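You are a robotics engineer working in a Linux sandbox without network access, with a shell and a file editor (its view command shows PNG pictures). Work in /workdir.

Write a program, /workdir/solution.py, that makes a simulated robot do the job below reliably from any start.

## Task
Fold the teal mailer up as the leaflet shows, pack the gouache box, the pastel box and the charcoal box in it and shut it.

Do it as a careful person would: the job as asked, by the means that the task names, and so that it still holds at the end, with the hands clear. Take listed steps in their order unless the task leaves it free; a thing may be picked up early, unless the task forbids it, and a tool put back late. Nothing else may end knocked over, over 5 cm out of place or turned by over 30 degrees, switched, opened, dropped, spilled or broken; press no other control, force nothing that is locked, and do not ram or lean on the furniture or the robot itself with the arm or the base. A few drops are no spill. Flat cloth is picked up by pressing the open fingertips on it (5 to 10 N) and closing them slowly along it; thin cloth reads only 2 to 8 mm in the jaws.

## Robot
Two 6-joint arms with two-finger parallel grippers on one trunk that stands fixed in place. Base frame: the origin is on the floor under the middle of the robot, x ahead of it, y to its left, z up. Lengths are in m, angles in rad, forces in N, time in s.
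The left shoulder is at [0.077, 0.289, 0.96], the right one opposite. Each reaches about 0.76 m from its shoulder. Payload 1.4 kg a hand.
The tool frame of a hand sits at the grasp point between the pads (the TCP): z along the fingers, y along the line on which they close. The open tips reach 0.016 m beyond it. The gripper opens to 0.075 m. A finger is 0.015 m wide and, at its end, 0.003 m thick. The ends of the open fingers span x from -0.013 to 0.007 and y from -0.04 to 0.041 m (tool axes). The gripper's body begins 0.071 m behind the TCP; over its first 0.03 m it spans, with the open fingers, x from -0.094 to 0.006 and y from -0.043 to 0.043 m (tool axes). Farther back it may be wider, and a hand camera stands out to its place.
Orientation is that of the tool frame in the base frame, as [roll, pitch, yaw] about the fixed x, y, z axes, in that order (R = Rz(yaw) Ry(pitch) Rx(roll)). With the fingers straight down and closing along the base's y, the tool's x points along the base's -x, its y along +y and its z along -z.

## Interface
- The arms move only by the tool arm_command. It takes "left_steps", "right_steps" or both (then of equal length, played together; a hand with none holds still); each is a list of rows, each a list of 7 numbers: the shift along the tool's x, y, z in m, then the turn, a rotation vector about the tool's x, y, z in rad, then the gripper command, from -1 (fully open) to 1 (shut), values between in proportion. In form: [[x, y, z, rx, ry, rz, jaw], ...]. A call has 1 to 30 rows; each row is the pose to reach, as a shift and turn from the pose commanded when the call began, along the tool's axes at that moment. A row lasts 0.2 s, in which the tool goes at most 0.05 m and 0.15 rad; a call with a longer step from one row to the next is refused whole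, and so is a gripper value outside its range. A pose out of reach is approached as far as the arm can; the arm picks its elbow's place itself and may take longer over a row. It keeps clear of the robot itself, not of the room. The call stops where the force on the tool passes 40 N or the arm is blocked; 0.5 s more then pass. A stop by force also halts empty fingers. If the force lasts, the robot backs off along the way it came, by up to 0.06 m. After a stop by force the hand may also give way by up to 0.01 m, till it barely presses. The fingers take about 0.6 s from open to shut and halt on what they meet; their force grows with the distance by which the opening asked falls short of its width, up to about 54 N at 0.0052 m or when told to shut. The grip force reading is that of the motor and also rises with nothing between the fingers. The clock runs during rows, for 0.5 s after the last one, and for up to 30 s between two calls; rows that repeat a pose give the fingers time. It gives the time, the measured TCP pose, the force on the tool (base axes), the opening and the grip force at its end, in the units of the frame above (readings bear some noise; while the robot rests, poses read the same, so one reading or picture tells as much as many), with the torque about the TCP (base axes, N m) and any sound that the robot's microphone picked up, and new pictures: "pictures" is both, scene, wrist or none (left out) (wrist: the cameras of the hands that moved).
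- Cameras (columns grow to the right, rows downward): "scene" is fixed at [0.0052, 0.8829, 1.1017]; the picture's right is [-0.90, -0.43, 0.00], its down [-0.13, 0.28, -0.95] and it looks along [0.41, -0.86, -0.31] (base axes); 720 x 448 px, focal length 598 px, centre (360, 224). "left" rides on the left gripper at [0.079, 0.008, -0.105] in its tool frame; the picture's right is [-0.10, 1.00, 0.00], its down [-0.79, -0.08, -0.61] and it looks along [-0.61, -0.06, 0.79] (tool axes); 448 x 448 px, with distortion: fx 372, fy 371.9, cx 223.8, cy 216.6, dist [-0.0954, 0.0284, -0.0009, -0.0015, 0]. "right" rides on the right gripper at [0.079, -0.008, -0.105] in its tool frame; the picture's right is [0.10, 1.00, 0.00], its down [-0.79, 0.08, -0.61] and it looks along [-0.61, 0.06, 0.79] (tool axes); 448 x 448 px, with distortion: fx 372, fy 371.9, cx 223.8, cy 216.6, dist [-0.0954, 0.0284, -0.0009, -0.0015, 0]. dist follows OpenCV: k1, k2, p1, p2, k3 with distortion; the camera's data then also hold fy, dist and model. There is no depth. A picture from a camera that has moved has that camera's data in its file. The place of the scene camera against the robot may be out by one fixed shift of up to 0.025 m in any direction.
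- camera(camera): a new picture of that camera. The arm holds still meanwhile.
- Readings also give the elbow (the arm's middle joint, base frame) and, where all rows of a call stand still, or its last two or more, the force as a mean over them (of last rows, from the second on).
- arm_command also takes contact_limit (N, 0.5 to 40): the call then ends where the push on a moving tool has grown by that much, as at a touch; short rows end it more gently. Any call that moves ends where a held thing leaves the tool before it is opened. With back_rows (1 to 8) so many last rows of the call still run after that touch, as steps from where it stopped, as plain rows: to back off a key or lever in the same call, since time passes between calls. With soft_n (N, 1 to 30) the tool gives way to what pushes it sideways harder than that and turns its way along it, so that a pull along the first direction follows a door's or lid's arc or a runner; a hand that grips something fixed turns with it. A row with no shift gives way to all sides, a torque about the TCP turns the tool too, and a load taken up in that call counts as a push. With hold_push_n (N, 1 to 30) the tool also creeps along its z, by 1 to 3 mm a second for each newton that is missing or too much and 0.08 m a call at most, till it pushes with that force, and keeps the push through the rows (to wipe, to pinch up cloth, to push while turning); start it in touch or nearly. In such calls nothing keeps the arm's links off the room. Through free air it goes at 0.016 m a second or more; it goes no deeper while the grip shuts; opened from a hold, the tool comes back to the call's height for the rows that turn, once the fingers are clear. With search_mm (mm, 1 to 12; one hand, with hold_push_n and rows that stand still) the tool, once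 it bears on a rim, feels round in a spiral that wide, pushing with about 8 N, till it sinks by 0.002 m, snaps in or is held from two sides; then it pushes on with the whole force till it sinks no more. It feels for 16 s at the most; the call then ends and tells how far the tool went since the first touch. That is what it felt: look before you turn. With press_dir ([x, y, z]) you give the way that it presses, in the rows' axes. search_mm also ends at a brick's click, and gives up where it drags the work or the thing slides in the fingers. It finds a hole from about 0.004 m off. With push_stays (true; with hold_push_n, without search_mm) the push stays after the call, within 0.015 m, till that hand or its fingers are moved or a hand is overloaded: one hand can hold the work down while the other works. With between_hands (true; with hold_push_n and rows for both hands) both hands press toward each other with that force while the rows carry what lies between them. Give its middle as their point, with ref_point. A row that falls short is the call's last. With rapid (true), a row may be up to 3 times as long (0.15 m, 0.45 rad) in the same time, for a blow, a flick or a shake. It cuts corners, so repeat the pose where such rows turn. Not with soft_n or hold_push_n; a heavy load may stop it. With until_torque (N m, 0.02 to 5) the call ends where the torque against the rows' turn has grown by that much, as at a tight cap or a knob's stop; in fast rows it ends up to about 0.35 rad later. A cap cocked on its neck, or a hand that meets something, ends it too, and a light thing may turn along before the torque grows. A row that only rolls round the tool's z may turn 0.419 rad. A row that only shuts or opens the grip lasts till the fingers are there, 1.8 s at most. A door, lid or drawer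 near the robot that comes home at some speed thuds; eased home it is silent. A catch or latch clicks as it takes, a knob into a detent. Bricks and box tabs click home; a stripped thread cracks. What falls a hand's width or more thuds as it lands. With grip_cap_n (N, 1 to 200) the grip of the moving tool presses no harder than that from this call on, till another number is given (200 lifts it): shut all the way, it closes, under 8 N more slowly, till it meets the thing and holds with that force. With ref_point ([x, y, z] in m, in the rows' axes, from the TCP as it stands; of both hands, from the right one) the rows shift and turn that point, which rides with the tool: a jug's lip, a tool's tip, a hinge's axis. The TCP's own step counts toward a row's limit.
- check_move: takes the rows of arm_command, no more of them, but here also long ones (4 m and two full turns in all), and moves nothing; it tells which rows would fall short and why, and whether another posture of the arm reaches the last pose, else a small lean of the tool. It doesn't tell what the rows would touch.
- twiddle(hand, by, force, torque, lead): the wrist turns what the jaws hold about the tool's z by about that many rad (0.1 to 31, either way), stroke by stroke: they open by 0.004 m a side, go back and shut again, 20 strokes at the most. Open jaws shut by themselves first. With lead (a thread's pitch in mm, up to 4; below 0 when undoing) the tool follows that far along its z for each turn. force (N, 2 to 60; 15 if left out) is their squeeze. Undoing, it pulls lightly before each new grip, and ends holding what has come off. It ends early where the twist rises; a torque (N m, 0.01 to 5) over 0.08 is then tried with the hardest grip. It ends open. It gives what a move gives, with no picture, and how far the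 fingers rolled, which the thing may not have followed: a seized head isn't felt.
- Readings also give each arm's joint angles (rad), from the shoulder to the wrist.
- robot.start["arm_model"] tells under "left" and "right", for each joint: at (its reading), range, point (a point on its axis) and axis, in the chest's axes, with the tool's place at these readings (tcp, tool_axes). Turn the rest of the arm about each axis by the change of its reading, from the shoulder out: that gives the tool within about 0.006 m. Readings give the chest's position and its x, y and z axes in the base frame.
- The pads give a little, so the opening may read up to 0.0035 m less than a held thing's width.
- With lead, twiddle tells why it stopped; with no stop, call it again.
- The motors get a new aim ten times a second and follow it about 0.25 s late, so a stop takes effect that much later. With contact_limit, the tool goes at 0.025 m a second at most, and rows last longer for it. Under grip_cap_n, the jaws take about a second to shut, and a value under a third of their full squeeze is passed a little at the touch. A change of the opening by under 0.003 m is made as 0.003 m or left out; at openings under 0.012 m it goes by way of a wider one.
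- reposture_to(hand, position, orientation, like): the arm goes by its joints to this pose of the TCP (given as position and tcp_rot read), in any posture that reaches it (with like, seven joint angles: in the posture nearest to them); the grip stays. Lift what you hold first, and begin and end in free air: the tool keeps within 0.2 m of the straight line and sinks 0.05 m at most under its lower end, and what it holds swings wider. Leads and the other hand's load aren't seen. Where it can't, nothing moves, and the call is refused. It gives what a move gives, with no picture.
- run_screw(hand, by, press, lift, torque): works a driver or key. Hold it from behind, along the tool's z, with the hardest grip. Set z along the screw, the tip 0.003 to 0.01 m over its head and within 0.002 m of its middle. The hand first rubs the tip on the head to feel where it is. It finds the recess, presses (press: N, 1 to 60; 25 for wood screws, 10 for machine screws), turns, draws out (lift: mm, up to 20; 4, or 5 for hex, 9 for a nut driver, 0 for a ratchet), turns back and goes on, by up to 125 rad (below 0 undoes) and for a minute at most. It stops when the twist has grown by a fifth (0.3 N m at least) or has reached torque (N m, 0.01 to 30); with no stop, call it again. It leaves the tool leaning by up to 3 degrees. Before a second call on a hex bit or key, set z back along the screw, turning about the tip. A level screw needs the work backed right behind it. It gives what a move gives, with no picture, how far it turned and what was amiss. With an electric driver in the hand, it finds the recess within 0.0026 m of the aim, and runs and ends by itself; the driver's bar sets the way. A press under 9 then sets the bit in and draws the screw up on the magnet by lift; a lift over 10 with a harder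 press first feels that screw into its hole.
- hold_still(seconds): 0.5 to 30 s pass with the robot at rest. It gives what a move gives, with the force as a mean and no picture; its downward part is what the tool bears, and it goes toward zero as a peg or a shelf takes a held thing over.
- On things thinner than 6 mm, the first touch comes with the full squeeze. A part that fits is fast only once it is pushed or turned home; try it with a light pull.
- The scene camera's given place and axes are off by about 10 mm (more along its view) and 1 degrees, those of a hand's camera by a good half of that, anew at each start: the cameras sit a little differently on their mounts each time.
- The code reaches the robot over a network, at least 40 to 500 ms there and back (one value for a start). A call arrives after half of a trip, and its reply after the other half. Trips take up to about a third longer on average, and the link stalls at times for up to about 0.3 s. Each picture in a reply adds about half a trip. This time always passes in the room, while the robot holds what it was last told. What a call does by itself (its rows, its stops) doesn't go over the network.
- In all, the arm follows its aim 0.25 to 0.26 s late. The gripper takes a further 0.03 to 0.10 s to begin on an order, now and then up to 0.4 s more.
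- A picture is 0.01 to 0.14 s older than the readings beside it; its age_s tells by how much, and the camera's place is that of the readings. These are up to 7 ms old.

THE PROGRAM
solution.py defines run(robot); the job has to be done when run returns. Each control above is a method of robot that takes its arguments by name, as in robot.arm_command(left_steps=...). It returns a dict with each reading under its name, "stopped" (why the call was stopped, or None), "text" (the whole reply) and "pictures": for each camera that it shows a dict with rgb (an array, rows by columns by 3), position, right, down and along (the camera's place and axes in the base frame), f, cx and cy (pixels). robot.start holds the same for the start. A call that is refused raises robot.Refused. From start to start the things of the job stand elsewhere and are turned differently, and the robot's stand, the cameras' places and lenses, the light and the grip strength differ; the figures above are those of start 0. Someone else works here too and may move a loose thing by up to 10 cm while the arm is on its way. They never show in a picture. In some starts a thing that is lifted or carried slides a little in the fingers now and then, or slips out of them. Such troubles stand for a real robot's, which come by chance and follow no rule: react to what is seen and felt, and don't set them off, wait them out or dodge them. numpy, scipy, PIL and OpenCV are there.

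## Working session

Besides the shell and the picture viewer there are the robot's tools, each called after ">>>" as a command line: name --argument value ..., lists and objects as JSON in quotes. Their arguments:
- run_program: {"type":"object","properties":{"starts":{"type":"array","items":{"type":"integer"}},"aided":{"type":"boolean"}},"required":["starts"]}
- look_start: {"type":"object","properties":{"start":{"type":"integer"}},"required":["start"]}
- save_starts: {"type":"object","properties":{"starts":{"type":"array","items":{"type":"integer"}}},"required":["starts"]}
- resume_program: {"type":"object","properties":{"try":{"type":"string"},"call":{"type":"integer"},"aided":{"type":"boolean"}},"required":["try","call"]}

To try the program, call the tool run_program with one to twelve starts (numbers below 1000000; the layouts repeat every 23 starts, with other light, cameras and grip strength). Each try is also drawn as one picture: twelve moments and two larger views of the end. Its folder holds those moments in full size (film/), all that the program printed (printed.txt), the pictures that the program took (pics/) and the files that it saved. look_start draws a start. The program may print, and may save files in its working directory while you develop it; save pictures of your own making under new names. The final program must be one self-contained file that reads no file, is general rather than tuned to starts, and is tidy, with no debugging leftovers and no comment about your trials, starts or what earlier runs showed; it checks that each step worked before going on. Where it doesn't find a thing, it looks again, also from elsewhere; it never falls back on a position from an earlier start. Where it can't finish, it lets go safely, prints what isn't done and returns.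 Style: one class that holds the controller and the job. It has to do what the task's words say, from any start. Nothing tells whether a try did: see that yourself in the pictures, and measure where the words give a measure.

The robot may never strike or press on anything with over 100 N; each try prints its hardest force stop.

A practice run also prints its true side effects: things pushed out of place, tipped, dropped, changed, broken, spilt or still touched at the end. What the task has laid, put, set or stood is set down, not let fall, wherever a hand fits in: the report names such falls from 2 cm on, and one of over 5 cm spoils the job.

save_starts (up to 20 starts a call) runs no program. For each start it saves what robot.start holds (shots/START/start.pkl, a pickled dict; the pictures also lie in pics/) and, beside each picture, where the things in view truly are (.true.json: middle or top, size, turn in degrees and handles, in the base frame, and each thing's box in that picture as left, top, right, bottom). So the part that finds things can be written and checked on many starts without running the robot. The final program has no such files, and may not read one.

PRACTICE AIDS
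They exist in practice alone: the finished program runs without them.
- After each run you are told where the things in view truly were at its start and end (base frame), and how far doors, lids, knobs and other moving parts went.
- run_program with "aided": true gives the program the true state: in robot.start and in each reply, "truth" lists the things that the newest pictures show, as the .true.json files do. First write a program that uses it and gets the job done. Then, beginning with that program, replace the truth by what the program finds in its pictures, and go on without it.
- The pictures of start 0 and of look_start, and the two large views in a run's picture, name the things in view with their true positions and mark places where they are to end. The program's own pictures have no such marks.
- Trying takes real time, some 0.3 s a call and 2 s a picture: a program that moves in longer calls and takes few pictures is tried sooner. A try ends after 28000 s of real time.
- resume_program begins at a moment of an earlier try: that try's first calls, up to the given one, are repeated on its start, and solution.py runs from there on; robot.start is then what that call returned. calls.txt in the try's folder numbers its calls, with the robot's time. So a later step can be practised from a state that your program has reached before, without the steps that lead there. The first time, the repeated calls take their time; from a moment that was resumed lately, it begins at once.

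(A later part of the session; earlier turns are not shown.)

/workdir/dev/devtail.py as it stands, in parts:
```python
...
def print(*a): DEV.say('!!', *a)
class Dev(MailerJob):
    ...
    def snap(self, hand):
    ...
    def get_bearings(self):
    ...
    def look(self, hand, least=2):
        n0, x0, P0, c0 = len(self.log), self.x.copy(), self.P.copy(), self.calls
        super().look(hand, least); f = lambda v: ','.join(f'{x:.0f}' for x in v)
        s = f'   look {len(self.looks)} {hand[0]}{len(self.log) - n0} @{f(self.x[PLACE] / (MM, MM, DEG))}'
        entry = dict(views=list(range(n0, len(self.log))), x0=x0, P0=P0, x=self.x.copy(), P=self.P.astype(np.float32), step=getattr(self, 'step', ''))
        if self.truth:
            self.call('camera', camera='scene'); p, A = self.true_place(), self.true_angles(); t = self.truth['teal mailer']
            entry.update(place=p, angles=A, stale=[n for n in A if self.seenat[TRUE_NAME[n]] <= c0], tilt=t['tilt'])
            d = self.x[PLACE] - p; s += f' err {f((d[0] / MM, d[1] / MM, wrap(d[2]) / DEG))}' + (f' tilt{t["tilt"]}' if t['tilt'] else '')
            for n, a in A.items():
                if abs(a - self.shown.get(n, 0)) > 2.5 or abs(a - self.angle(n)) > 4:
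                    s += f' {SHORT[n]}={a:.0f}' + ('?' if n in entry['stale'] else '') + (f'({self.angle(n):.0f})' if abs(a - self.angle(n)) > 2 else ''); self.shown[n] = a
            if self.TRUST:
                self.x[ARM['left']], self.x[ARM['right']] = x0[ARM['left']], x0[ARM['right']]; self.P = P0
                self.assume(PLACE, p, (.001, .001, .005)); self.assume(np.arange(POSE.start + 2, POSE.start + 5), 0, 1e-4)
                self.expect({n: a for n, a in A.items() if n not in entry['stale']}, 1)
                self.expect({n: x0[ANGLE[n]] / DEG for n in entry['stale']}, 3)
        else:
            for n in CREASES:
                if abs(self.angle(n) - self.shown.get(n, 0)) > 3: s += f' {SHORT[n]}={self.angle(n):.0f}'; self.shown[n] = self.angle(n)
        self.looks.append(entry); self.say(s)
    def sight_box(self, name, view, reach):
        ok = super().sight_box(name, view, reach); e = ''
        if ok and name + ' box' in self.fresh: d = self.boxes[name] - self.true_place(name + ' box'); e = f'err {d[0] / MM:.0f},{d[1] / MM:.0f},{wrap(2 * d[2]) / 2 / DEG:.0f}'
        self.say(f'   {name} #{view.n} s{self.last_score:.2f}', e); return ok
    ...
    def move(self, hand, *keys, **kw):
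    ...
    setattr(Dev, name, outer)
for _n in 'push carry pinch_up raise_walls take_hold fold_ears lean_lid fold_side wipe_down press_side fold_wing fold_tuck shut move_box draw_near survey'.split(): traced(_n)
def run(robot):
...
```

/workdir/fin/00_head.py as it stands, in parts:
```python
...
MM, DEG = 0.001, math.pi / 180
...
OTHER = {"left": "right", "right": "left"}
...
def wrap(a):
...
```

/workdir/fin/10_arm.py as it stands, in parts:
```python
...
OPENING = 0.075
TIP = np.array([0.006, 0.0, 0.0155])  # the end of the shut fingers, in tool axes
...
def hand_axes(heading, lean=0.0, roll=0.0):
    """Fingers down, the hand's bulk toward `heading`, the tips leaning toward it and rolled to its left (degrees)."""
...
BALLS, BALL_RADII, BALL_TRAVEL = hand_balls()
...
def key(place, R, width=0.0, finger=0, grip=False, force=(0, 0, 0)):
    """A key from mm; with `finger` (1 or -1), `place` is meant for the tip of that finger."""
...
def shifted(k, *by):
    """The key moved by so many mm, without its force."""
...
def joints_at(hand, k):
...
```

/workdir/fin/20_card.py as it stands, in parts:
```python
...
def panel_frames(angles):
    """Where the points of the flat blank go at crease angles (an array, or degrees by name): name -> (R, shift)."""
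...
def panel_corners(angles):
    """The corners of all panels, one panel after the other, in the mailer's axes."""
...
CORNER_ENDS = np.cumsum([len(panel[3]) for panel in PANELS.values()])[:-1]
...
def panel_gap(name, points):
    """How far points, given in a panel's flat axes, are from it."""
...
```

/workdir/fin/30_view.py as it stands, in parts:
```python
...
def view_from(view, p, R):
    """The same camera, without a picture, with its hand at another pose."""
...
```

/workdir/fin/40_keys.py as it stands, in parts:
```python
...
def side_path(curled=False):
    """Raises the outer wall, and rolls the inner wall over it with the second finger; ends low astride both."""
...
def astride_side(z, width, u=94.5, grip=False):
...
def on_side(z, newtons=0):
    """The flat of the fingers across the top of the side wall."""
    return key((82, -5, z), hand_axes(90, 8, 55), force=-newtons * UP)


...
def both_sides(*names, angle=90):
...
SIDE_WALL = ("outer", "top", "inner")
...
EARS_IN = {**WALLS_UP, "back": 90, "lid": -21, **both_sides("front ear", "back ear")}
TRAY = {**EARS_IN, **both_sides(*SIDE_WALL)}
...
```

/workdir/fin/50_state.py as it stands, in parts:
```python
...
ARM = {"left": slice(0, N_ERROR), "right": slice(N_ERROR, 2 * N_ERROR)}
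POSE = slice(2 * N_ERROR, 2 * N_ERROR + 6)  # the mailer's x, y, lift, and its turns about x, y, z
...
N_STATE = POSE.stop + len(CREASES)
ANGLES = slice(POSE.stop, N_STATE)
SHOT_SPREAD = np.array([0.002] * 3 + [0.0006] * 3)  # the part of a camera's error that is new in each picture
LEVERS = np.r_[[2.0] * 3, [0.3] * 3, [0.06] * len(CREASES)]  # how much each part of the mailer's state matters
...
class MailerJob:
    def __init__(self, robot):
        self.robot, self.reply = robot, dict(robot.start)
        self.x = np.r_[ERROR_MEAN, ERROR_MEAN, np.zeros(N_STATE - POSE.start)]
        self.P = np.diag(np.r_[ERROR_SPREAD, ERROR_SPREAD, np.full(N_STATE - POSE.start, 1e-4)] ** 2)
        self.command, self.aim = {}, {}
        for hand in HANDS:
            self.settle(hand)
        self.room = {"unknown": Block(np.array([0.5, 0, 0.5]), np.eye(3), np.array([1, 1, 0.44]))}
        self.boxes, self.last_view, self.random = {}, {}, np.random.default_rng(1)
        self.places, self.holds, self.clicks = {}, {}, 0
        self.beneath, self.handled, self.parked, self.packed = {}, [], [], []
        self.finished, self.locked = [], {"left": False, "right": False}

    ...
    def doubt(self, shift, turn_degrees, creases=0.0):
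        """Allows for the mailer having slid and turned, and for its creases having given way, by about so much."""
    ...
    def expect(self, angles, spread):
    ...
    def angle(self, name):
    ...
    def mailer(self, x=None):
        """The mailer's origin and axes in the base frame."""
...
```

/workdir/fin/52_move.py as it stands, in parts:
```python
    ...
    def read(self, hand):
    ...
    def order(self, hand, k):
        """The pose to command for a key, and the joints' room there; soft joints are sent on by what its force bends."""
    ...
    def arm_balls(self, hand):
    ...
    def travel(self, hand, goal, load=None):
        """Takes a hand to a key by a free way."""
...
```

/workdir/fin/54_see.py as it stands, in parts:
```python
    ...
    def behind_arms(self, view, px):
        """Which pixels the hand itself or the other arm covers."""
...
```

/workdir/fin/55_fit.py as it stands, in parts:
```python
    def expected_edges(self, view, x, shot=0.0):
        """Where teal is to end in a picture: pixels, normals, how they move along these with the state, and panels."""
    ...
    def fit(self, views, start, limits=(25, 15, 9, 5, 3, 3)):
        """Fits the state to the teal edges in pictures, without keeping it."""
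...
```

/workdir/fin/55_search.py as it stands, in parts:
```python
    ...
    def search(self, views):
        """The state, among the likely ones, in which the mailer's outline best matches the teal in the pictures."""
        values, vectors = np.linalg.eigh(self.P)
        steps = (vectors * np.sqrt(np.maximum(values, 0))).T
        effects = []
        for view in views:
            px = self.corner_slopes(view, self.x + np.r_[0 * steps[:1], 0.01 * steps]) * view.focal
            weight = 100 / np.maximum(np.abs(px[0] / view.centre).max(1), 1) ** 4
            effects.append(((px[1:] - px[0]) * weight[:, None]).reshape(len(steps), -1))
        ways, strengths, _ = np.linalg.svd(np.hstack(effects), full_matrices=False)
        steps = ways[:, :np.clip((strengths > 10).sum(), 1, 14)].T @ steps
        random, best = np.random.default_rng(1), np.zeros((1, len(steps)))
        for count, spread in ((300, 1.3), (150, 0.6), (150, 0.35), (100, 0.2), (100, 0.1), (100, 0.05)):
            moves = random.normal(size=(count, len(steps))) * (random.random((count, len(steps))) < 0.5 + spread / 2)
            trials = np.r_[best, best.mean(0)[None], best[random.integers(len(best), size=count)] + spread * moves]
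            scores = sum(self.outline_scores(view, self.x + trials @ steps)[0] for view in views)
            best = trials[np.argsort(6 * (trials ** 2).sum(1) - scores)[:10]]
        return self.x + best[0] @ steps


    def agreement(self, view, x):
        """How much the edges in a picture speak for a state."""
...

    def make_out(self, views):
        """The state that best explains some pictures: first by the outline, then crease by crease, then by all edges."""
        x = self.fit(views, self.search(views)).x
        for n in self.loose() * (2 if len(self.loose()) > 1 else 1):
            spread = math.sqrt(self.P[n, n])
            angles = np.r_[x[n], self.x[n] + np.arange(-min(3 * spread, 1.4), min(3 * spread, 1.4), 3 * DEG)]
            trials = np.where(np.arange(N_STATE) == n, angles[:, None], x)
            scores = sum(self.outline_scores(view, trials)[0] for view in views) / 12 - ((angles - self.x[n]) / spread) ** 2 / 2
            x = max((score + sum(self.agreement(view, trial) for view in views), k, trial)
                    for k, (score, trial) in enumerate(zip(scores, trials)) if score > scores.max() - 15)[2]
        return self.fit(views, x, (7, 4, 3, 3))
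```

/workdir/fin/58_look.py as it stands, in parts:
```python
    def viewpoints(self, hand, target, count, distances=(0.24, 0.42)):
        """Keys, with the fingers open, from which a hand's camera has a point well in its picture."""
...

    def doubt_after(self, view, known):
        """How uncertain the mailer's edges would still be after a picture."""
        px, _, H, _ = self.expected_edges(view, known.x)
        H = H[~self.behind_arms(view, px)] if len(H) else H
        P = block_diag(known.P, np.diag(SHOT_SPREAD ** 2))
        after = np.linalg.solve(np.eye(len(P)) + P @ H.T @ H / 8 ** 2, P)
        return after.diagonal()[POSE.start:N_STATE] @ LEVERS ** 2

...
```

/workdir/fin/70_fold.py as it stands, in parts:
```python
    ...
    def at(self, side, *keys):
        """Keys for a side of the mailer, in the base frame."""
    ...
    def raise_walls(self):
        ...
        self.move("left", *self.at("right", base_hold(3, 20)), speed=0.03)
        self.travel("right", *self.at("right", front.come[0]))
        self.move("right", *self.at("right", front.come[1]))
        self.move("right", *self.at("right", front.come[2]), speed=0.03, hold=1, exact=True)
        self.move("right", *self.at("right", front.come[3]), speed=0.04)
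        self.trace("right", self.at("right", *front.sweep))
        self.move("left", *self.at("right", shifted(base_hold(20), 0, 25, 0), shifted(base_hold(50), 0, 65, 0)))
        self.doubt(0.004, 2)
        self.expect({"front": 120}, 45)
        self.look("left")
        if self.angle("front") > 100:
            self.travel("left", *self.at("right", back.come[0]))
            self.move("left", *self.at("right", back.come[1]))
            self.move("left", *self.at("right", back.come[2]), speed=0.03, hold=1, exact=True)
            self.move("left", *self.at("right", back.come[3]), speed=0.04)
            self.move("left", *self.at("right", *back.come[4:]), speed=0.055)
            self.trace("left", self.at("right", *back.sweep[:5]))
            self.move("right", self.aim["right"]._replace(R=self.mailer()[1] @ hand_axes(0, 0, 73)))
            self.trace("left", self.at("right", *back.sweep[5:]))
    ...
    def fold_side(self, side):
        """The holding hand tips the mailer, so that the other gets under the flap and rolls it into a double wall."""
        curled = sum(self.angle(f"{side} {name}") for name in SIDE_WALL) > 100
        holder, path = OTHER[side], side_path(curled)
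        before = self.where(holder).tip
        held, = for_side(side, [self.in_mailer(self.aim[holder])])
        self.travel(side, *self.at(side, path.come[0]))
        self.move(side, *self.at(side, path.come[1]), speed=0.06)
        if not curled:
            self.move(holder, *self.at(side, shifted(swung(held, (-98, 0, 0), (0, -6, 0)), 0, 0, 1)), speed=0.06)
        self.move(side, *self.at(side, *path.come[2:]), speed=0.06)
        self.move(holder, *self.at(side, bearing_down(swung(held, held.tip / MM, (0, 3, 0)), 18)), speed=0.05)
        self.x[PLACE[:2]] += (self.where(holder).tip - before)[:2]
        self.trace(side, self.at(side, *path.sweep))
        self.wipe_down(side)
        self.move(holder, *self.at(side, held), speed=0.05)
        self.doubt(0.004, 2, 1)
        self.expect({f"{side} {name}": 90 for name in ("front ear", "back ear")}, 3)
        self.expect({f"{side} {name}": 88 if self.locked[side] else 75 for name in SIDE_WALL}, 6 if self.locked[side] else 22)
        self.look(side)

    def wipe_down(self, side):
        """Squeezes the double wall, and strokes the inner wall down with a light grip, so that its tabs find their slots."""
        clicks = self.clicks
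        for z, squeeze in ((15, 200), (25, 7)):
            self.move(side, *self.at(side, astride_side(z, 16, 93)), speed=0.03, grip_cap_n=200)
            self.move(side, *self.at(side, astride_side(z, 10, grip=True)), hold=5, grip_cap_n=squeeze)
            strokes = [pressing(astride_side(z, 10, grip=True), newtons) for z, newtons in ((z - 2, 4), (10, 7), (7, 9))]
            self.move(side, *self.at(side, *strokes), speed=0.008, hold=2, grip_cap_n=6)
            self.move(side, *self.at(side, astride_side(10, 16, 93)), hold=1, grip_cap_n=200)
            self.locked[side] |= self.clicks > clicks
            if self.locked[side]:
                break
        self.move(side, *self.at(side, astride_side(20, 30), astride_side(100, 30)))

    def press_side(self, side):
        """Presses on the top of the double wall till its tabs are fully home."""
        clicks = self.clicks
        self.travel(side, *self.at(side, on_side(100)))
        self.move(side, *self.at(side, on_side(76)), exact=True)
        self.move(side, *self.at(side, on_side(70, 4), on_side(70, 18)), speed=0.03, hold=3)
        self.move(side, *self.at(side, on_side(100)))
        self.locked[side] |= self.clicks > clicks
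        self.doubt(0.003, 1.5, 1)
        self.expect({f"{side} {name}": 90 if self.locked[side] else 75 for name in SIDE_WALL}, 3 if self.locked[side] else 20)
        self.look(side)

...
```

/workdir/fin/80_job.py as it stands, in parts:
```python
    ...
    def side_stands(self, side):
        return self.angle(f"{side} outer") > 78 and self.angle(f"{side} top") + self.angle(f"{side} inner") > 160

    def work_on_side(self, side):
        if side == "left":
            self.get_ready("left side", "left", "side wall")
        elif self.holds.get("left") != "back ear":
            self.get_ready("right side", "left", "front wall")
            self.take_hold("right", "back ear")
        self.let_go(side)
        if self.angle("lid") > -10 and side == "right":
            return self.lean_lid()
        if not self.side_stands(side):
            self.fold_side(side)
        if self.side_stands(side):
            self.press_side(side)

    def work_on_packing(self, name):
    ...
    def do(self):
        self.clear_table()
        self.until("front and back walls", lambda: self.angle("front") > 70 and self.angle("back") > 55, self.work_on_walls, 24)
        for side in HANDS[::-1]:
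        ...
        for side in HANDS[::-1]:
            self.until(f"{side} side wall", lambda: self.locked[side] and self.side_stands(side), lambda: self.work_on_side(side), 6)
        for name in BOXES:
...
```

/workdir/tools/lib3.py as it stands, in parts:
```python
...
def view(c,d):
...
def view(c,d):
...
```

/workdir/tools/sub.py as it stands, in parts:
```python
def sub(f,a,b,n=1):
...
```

```bash
cd /workdir && cat runs/061_start1/log.txt | cut -c1-160 | head -12; cat runs/064_start1/log.txt | cut -c1-160; cat runs/064_start1/printed.txt | head; ls runs/064_start1 | head -20
```

```text
#331
  take_hold left front wall
  take_hold right back ear
  lean_lid 
   look 0 r2 @466,74,-105 err -1,-1,-0 B=92 L=-17 lbe=90(84)
#351
  fold_side right
   look 1 r2 @469,86,-105 err -1,0,-0 F=86 ro=90 rt=70(83) ri=108(82) rfe=90 rbe=90
  lock_side right True
   look 2 r2 @471,84,-104 err -0,-1,0 ro=50?(90) rt=49(70) ri=64(108) rfe=85(89)
#396
  fold_side right
  fold_side right
       #354 r:261,-7,8 lag 2,2,-2 w0.0 | 0,0,0 t0 F=88
       #356 l:-99,25,34 lag 1,-2,-0 w2.1 | -0,2,0 t4 lo=4
       #358 r:216,-7,12 lag -3,2,3 w0.0 | -7,1,0 t4
       #360 l:-98,21,28 lag 3,2,4 w2.3 | -7,1,0 t0 lo=1 ro=4 rt=7 ri=7
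       #362 r:209,-7,41 lag -3,2,4 w0.0 | -2,2,0 t0 ro=8 rt=18 ri=14
       #364 r:196,-8,60 lag -1,3,5 w25.3 | -2,2,0 t0 ro=19 rt=29
       #366 r:177,-6,82 lag 3,1,-5 w44.4 | -2,2,0 t0 ro=43 rt=23 ri=9 rbe=87
       #368 r:146,-2,94 lag 1,-3,-4 w55.2 | -2,2,0 t0 ro=62
       #370 r:107,-3,97 lag 1,-2,-5 w61.2 | -2,2,0 t0 ro=82 rfe=89
       #372 r:84,-4,82 lag 1,-1,-3 w61.2 | -2,2,0 t0 ro=90 rt=30 ri=13 rbe=90
       #374 r:74,-4,66 lag 2,-1,-5 w64.4 | -2,2,0 t0 rt=52
       #376 r:76,-3,47 lag 2,-2,-1 w64.4 | -2,2,0 t0 ro=88 rt=84
       #378 r:81,-3,41 lag 3,-2,-4 w61.4 | -2,2,0 t0 rt=98 ri=16
       #380 r:82,-2,38 lag 6,-3,-5 w50.4 | -2,2,0 t0 ri=29
       #382 r:86,-2,33 lag 5,-3,-3 w35.7 | -2,2,0 t0 ri=50
       #384 r:80,-2,22 lag 4,-3,-0 w36.1 | -2,2,0 t0 ri=52
       #386 r:79,-3,16 lag 4,-2,-3 w36.1 | -2,2,0 t0 ri=55
  wipe_down right
       #388 r:89,-2,18 lag 4,-3,-3 w15.4 | -2,2,0 t0 lbe=92 rt=72 ri=101
       #390 r:92,-3,18 lag 2,-2,-3 w8.5 | -3,1,0 t0 rt=70 ri=111
       #392 r:93,-4,15 lag 2,-1,-8 w9.2 | -3,1,0 t0
       #394 r:91,-4,16 lag 2,-1,-6 w16.1 | -3,1,0 t0 rt=72 ri=107
       #396 r:94,-6,21 lag -1,1,4 w16.1 | -3,1,0 t0
       #398 r:93,-5,23 lag 2,0,2 w9.2 | -3,1,0 t0
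       #400 r:93,-6,10 lag 1,1,-3 w9.2 | -2,2,0 t0 rt=77 ri=104
       #402 r:94,-7,9 lag -1,2,1 w16.3 | -2,2,0 t0 ri=102
       #404 r:95,-8,97 lag -0,3,3 w30.4 | -2,2,0 t0
       #406 l:-96,24,30 lag 1,-1,3 w2.1 | -2,2,0 t0
   look 0 r2 @469,80,-105 err -0,-1,-0 ri=101(76)
  press_side right
       #414 r:74,8,97 lag 8,-13,-21 w0.0 | 0,0,0 t0 L=-21 rw=-6
   heard click, click 416
       #416 r:87,-3,61 lag -5,-2,9 w0.0 | 0,0,0 t0 rt=92 ri=88 rw=-8
       #418 r:82,-6,97 lag -0,1,3 w0.0 | 0,0,0 t0 L=-18 rw=-2
   look 1 r2 @470,82,-105 err 0,1,-0
#424
  take_hold left side wall
  carry right 12
   look 2 l2 @416,34,-95 err 1,-3,-1 tilt1 lbe=84
  fold_side left
   stop 443 row 4 (left hand): the force on the tool passed its limit at 40 N (the readings are from a
!! left side wall: the left hand was stopped: stopped in row 4 (left hand): the force on the tool passed its limit at 40 N (the readings are from after the stop
   look 3 r2 @418,35,-96 err -1,1,-0
#454
  take_hold left side wall
  fold_side left
  wipe_down left
   stop 478 row 2 (left hand): the held thing left the tool
   heard click, click 482
   look 4 l2 @421,31,-96 err 1,-2,-1 tilt1 lo=90 lt=80(88) li=99(88) lbe=90
  press_side left
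   look 5 l2 @420,32,-96 err -0,-1,-1 lt=90 li=89
#500
   look 6 r2 @421,34,-96 err 1,1,-1
   gouache #14 s0.81 err -3,-0,-1
  move_box gouache
   gouache #15 s0.79 err -1,-2,-1
#526
   pastel #16 s0.73 err -4,-1,-1
  move_box pastel
   pastel #17 s0.76 err -3,-1,-1
#543
   charcoal #18 s0.36 
   charcoal #19 s0.37 
   charcoal #20 s0.77 err -2,1,-1
  move_box charcoal
   charcoal #21 s0.76 err -3,-2,-1
#567
  fold_wing left
  take_hold left front rim
   look 7 l2 @420,32,-96 err 0,-1,-0 B=89 lw=94
#588
  fold_wing right
  take_hold right front rim
   look 8 r2 @421,35,-96 err -1,2,-0 rw=93
#612
  fold_tuck 
  take_hold right front rim
   look 9 r2 @422,33,-96 err -0,1,-0 L=2 T=59
#630
  shut 
  take_hold right front rim
  carry left 2
   look 10 r2 @412,27,-103 err 0,1,-1
   look 11 r2 @411,27,-103 err -1,1,-1
   look 12 r2 @411,27,-103 err -0,1,-0 L=91(82) T=88
END F=89 B=91 L=91 T=88 lo=90 lt=90 li=90 lfe=90 lbe=90 lw=94 ro=90 rt=90 ri=89 rfe=90 rbe=90 rw=93
calls 667 robot time 1189.2 real 388 done: ['lid']
calls.txt
film
film.png
log.pkl
log.txt
pics
printed.txt
solution.py
```

```bash
cd /workdir && cat > /tmp/e.py <<'EOF'
exec(open('tools/sub.py').read())
s=open('fin/58_look.py').read()
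i=s.index('    def doubt_after')
s=s[:i]+'''    def gain_from(self, view, known):
        """By how much a picture would lessen the doubt about where the mailer's edges are, in square metres."""
        P, gain = block_diag(known.P, np.diag(SHOT_SPREAD ** 2)), 0.0
        spread = np.sqrt(known.P.diagonal()) * (np.arange(N_STATE) >= ANGLES.start)
        for x in (known.x - 0.7 * spread, known.x + 0.7 * spread):
            px, _, H, _ = self.expected_edges(view, x)
            if len(px):
                H = H[(np.abs(px - view.size / 2) < view.size / 2 - 25).all(1) & ~self.behind_arms(view, px)]
                after = np.linalg.solve(np.eye(len(P)) + P @ H.T @ H / 8 ** 2, P)
                gain += (P - after).diagonal()[POSE.start:N_STATE] @ LEVERS ** 2 / 2
        return gain

    def go_to_see(self, hand, known, worth):
        """Takes a hand to where its camera tells most about the mailer, if that is worth the way."""
        origin, axes = self.mailer(known.x)
        middles = np.array([corners.mean(0) for corners in np.split(panel_corners(known.x[ANGLES]), CORNER_ENDS)])
        doubts = known.P.diagonal()[ANGLES] + 1e-6
        doubtful = middles[1 + self.random.choice(len(doubts), 5, p=doubts / doubts.sum())]
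        camera = SimpleNamespace(**{**vars(self.last_view[hand]), "opening": OPENING, "other_arm": self.arm_balls(OTHER[hand])})
        whole, options = known.P.diagonal()[POSE.start:] @ LEVERS ** 2, []
        for target in (middles.mean(0), *(0.75 * doubtful + 0.25 * middles.mean(0))):
            for k in self.viewpoints(hand, origin + axes @ target, 8):
                gain = self.gain_from(view_from(camera, *self.order(hand, k)[:2]), known)
                way = np.abs(joints_at(hand, k)[0] - joints_at(hand, self.aim[hand])[0]).max()
                if gain > worth:
                    options.append(((whole - gain) * (1 + 0.05 * way), k))
        for _, k in sorted(options, key=lambda option: option[0])[:4]:
            try:
                self.travel(hand, k)
                return True
            except NoWay:
                continue
        return False

    def look(self, hand, least=2):
        """Finds the mailer's place and creases anew with a free hand; where they don't fit, it searches more widely."""
        for _ in range(3):
            views, known = [], self
            while len(views) < 5 and self.go_to_see(hand, known, 0 if len(views) < least else (6 * MM) ** 2):
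                views.append(self.snap(hand))
                known = self.make_out(views)
            if views and len(known.matched) > max(0.35 * len(known.expected), 20):
                self.x, self.P = known.x, known.P
                return
            self.doubt(0.05, 15, 8)
            least = 3
        raise RuntimeError("the mailer is not to be made out")

'''
open('fin/58_look.py','w').write(s)
sub('fin/55_search.py','''        return self.x + best[0] @ steps


''','''        return self.x + best[0] @ steps

''')
sub('fin/55_search.py','''        return self.fit(views, x, (7, 4, 3, 3))
''','''        return self.fit(views, x, (7, 4, 3, 3))

''')
sub('fin/40_keys.py','key((82, -5, z), hand_axes(90, 8, 55), force','key((82, -4, z), hand_axes(90, 26, 55), force')
sub('fin/70_fold.py','''        self.move(side, *self.at(side, path.come[1]), speed=0.06)
        if not curled:''','''        self.move(side, *self.at(side, shifted(path.come[1], 0, 0, 10)))
        self.move(side, *self.at(side, path.come[1]), speed=0.025)
        if not curled:''')
sub('fin/70_fold.py','''        self.expect({"front": 120}, 45)
''','''        self.expect({"front": 120}, 45)
        self.expect(both_sides("front ear", angle=-10), 5.5)
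''')
sub('fin/70_fold.py','''    def press_side(self, side):''','''    def wipe_again(self, side):
        self.travel(side, *self.at(side, astride_side(100, 40, 90)))
        self.move(side, *self.at(side, astride_side(75, 40, 90)), exact=True)
        self.move(side, *self.at(side, astride_side(18, 36, 88)), speed=0.05)
        self.wipe_down(side)

    def press_side(self, side):''')
sub('fin/70_fold.py','''        self.locked[side] |= self.clicks > clicks
        self.doubt(0.003, 1.5, 1)
''','''        self.presses[side] += 1
        self.locked[side] |= self.clicks > clicks or self.presses[side] > 2
        self.doubt(0.003, 1.5, 1)
''')
sub('fin/70_fold.py','''        holder, path = OTHER[side], side_path(curled)
''','''        holder, path = OTHER[side], side_path(curled)
        self.locked[side], self.presses[side] = False, 0
''')
sub('fin/70_fold.py','''        self.expect({f"{side} {name}": 88 if self.locked[side] else 75 for name in SIDE_WALL}, 6 if self.locked[side] else 22)
''','''        self.expect({f"{side} {name}": 88 if self.locked[side] else 75 for name in SIDE_WALL}, 5 if self.locked[side] else 22)
''')
sub('fin/50_state.py','''self.finished, self.locked = [], {"left": False, "right": False}''','''self.finished, self.locked, self.presses = [], {}, {}''')
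sub('fin/80_job.py','''self.angle(f"{side} outer") > 78 and self.angle(f"{side} top") + self.angle(f"{side} inner") > 160''','''self.angle(f"{side} outer") > 78''')
sub('fin/80_job.py','''            self.fold_side(side)
        if self''','''            self.fold_side(side)
        elif not self.locked[side]:
            self.wipe_again(side)
        if self''')
sub('fin/80_job.py','lambda: self.locked[side] and self.side_stands(side), lambda: self.work_on_side(side), 6)','lambda: self.side_stands(side) and self.locked[side], lambda: self.work_on_side(side), 8)')
# dev
sub('dev/devtail.py','''            if self.TRUST:
                self.x[ARM['left']], self.x[ARM['right']] = x0[ARM['left']], x0[ARM['right']]; self.P = P0
''','''            bad = np.linalg.norm(d[:2]) > .006 or abs(wrap(d[2])) > 3 * DEG or any(abs(a - self.angle(n)) > 10 for n, a in A.items() if n not in entry['stale'] and n.split()[-1] not in ('top', 'inner'))
            if bad: s += ' BAD'
            if self.TRUST is True or (self.TRUST and bad):
                self.x[ARM['left']], self.x[ARM['right']] = x0[ARM['left']], x0[ARM['right']]; self.P = P0.copy()
''')
sub('dev/devtail.py','''        s = f'   look {len(self.looks)} {hand[0]}{len(self.log) - n0} @''','''        s = f'   look {len(self.looks)} {hand[0]}{len(self.log) - n0} m{self.ratio:.2f} @''')
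sub('dev/devtail.py','''    def sight_box(''','''    def make_out(self, views):
        r = super().make_out(views); self.ratio = len(r.matched) / max(len(r.expected), 1); return r
    def sight_box(''')
sub('dev/devtail.py','wipe_down press_side','wipe_again press_side')
EOF
python3 /tmp/e.py && cat > /tmp/t.py <<'EOF'
exec(open('/workdir/tools/lib3.py').read())
def gaps(k,shape):
    b=k.tip+(BALLS+BALL_TRAVEL*k.width-TIP)@k.R.T
    return {n:round(1000*(panel_gap(n,(b-t)@R)-BALL_RADII).min()) for n,(R,t) in panel_frames(shape).items() if (panel_gap(n,(b-t)@R)-BALL_RADII).min()<.02}, round(1000*(b[:,2]-BALL_RADII).min(),1)
for z in (100,76,70): print(z,gaps(on_side(z),{**TRAY,'lid':-17}))
print(gaps(side_path().come[1],EARS_IN))
for k in (astride_side(100,40,90),astride_side(75,40,90),astride_side(18,36,88)): print(gaps(k,{**TRAY,'lid':-17}))
EOF
python3 /tmp/t.py; cat tools/pl2.py
```

```text
100 ({}, np.float64(97.9))
76 ({'right outer': 11, 'right top': 7, 'right inner': 8}, np.float64(73.9))
70 ({'right outer': 5, 'right top': 2, 'right inner': 2, 'right front ear': 17, 'right back ear': 18}, np.float64(67.9))
({}, np.float64(4.1))
({}, np.float64(99.6))
({'right outer': 12, 'right top': 13, 'right inner': 18}, np.float64(74.6))
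({'base': 15, 'lid': 11, 'right outer': 6, 'right top': 8, 'right inner': 13, 'right front ear': 10, 'right back ear': 10, 'right wing': 11}, np.float64(17.6))
import sys; sys.path.insert(0,'tools'); from top2 import *
ims=[]
for n in map(int,sys.argv[1:]) if sys.argv[1:] else LAY:
    c=roomjob(n); t0=time.time(); c.boxes=dict(c.found); s=''
    c.places={name: c.best_place(*list(STAGES)[n:n + (3 if 0 < n < 8 else 1)]) for n, name in enumerate(STAGES)}
    B=c.busy_points(); busy=cKDTree(B[:,:2])
    for _ in range(8):
        w=c.in_the_way(busy)
        if not w: break
        name=w[0]; c.handled.append(name); g=c.plan_grasp(name,False); s+=f' {name[:3]} {g and np.array(g[0]).round().astype(int)}'
        if not g: c.boxes[name]=c.boxes[name]+(-.03,-.01,.3); continue
        try:
            p,o=c.parking_place(name,g[0],busy); c.boxes[name]=p; c.beneath.pop(name,None); s+=f'>{c.leeway(name,p[None],busy)[0]*1000:.0f}{o or ""}'
            if o: c.beneath[name]=o
        except RuntimeError as e: s+='NOPLACE '
    print(n,s,f'{time.time()-t0:.0f}s'); c.boxes={k:box_block(k,p) for k,p in c.boxes.items()}; ims.append(top(c,[c.x[PLACE]],B[::3]))
sheet(ims,4,.8,labels=sys.argv[1:] or LAY)
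```

```bash
cd /workdir && cat > dev/f2.py <<'EOF'
def exp(c):
    c.TRUST = 'rescue'; c.get_bearings(); c.do()
EOF
./mk2 dev/f2.py
```

```text
(no output)
```

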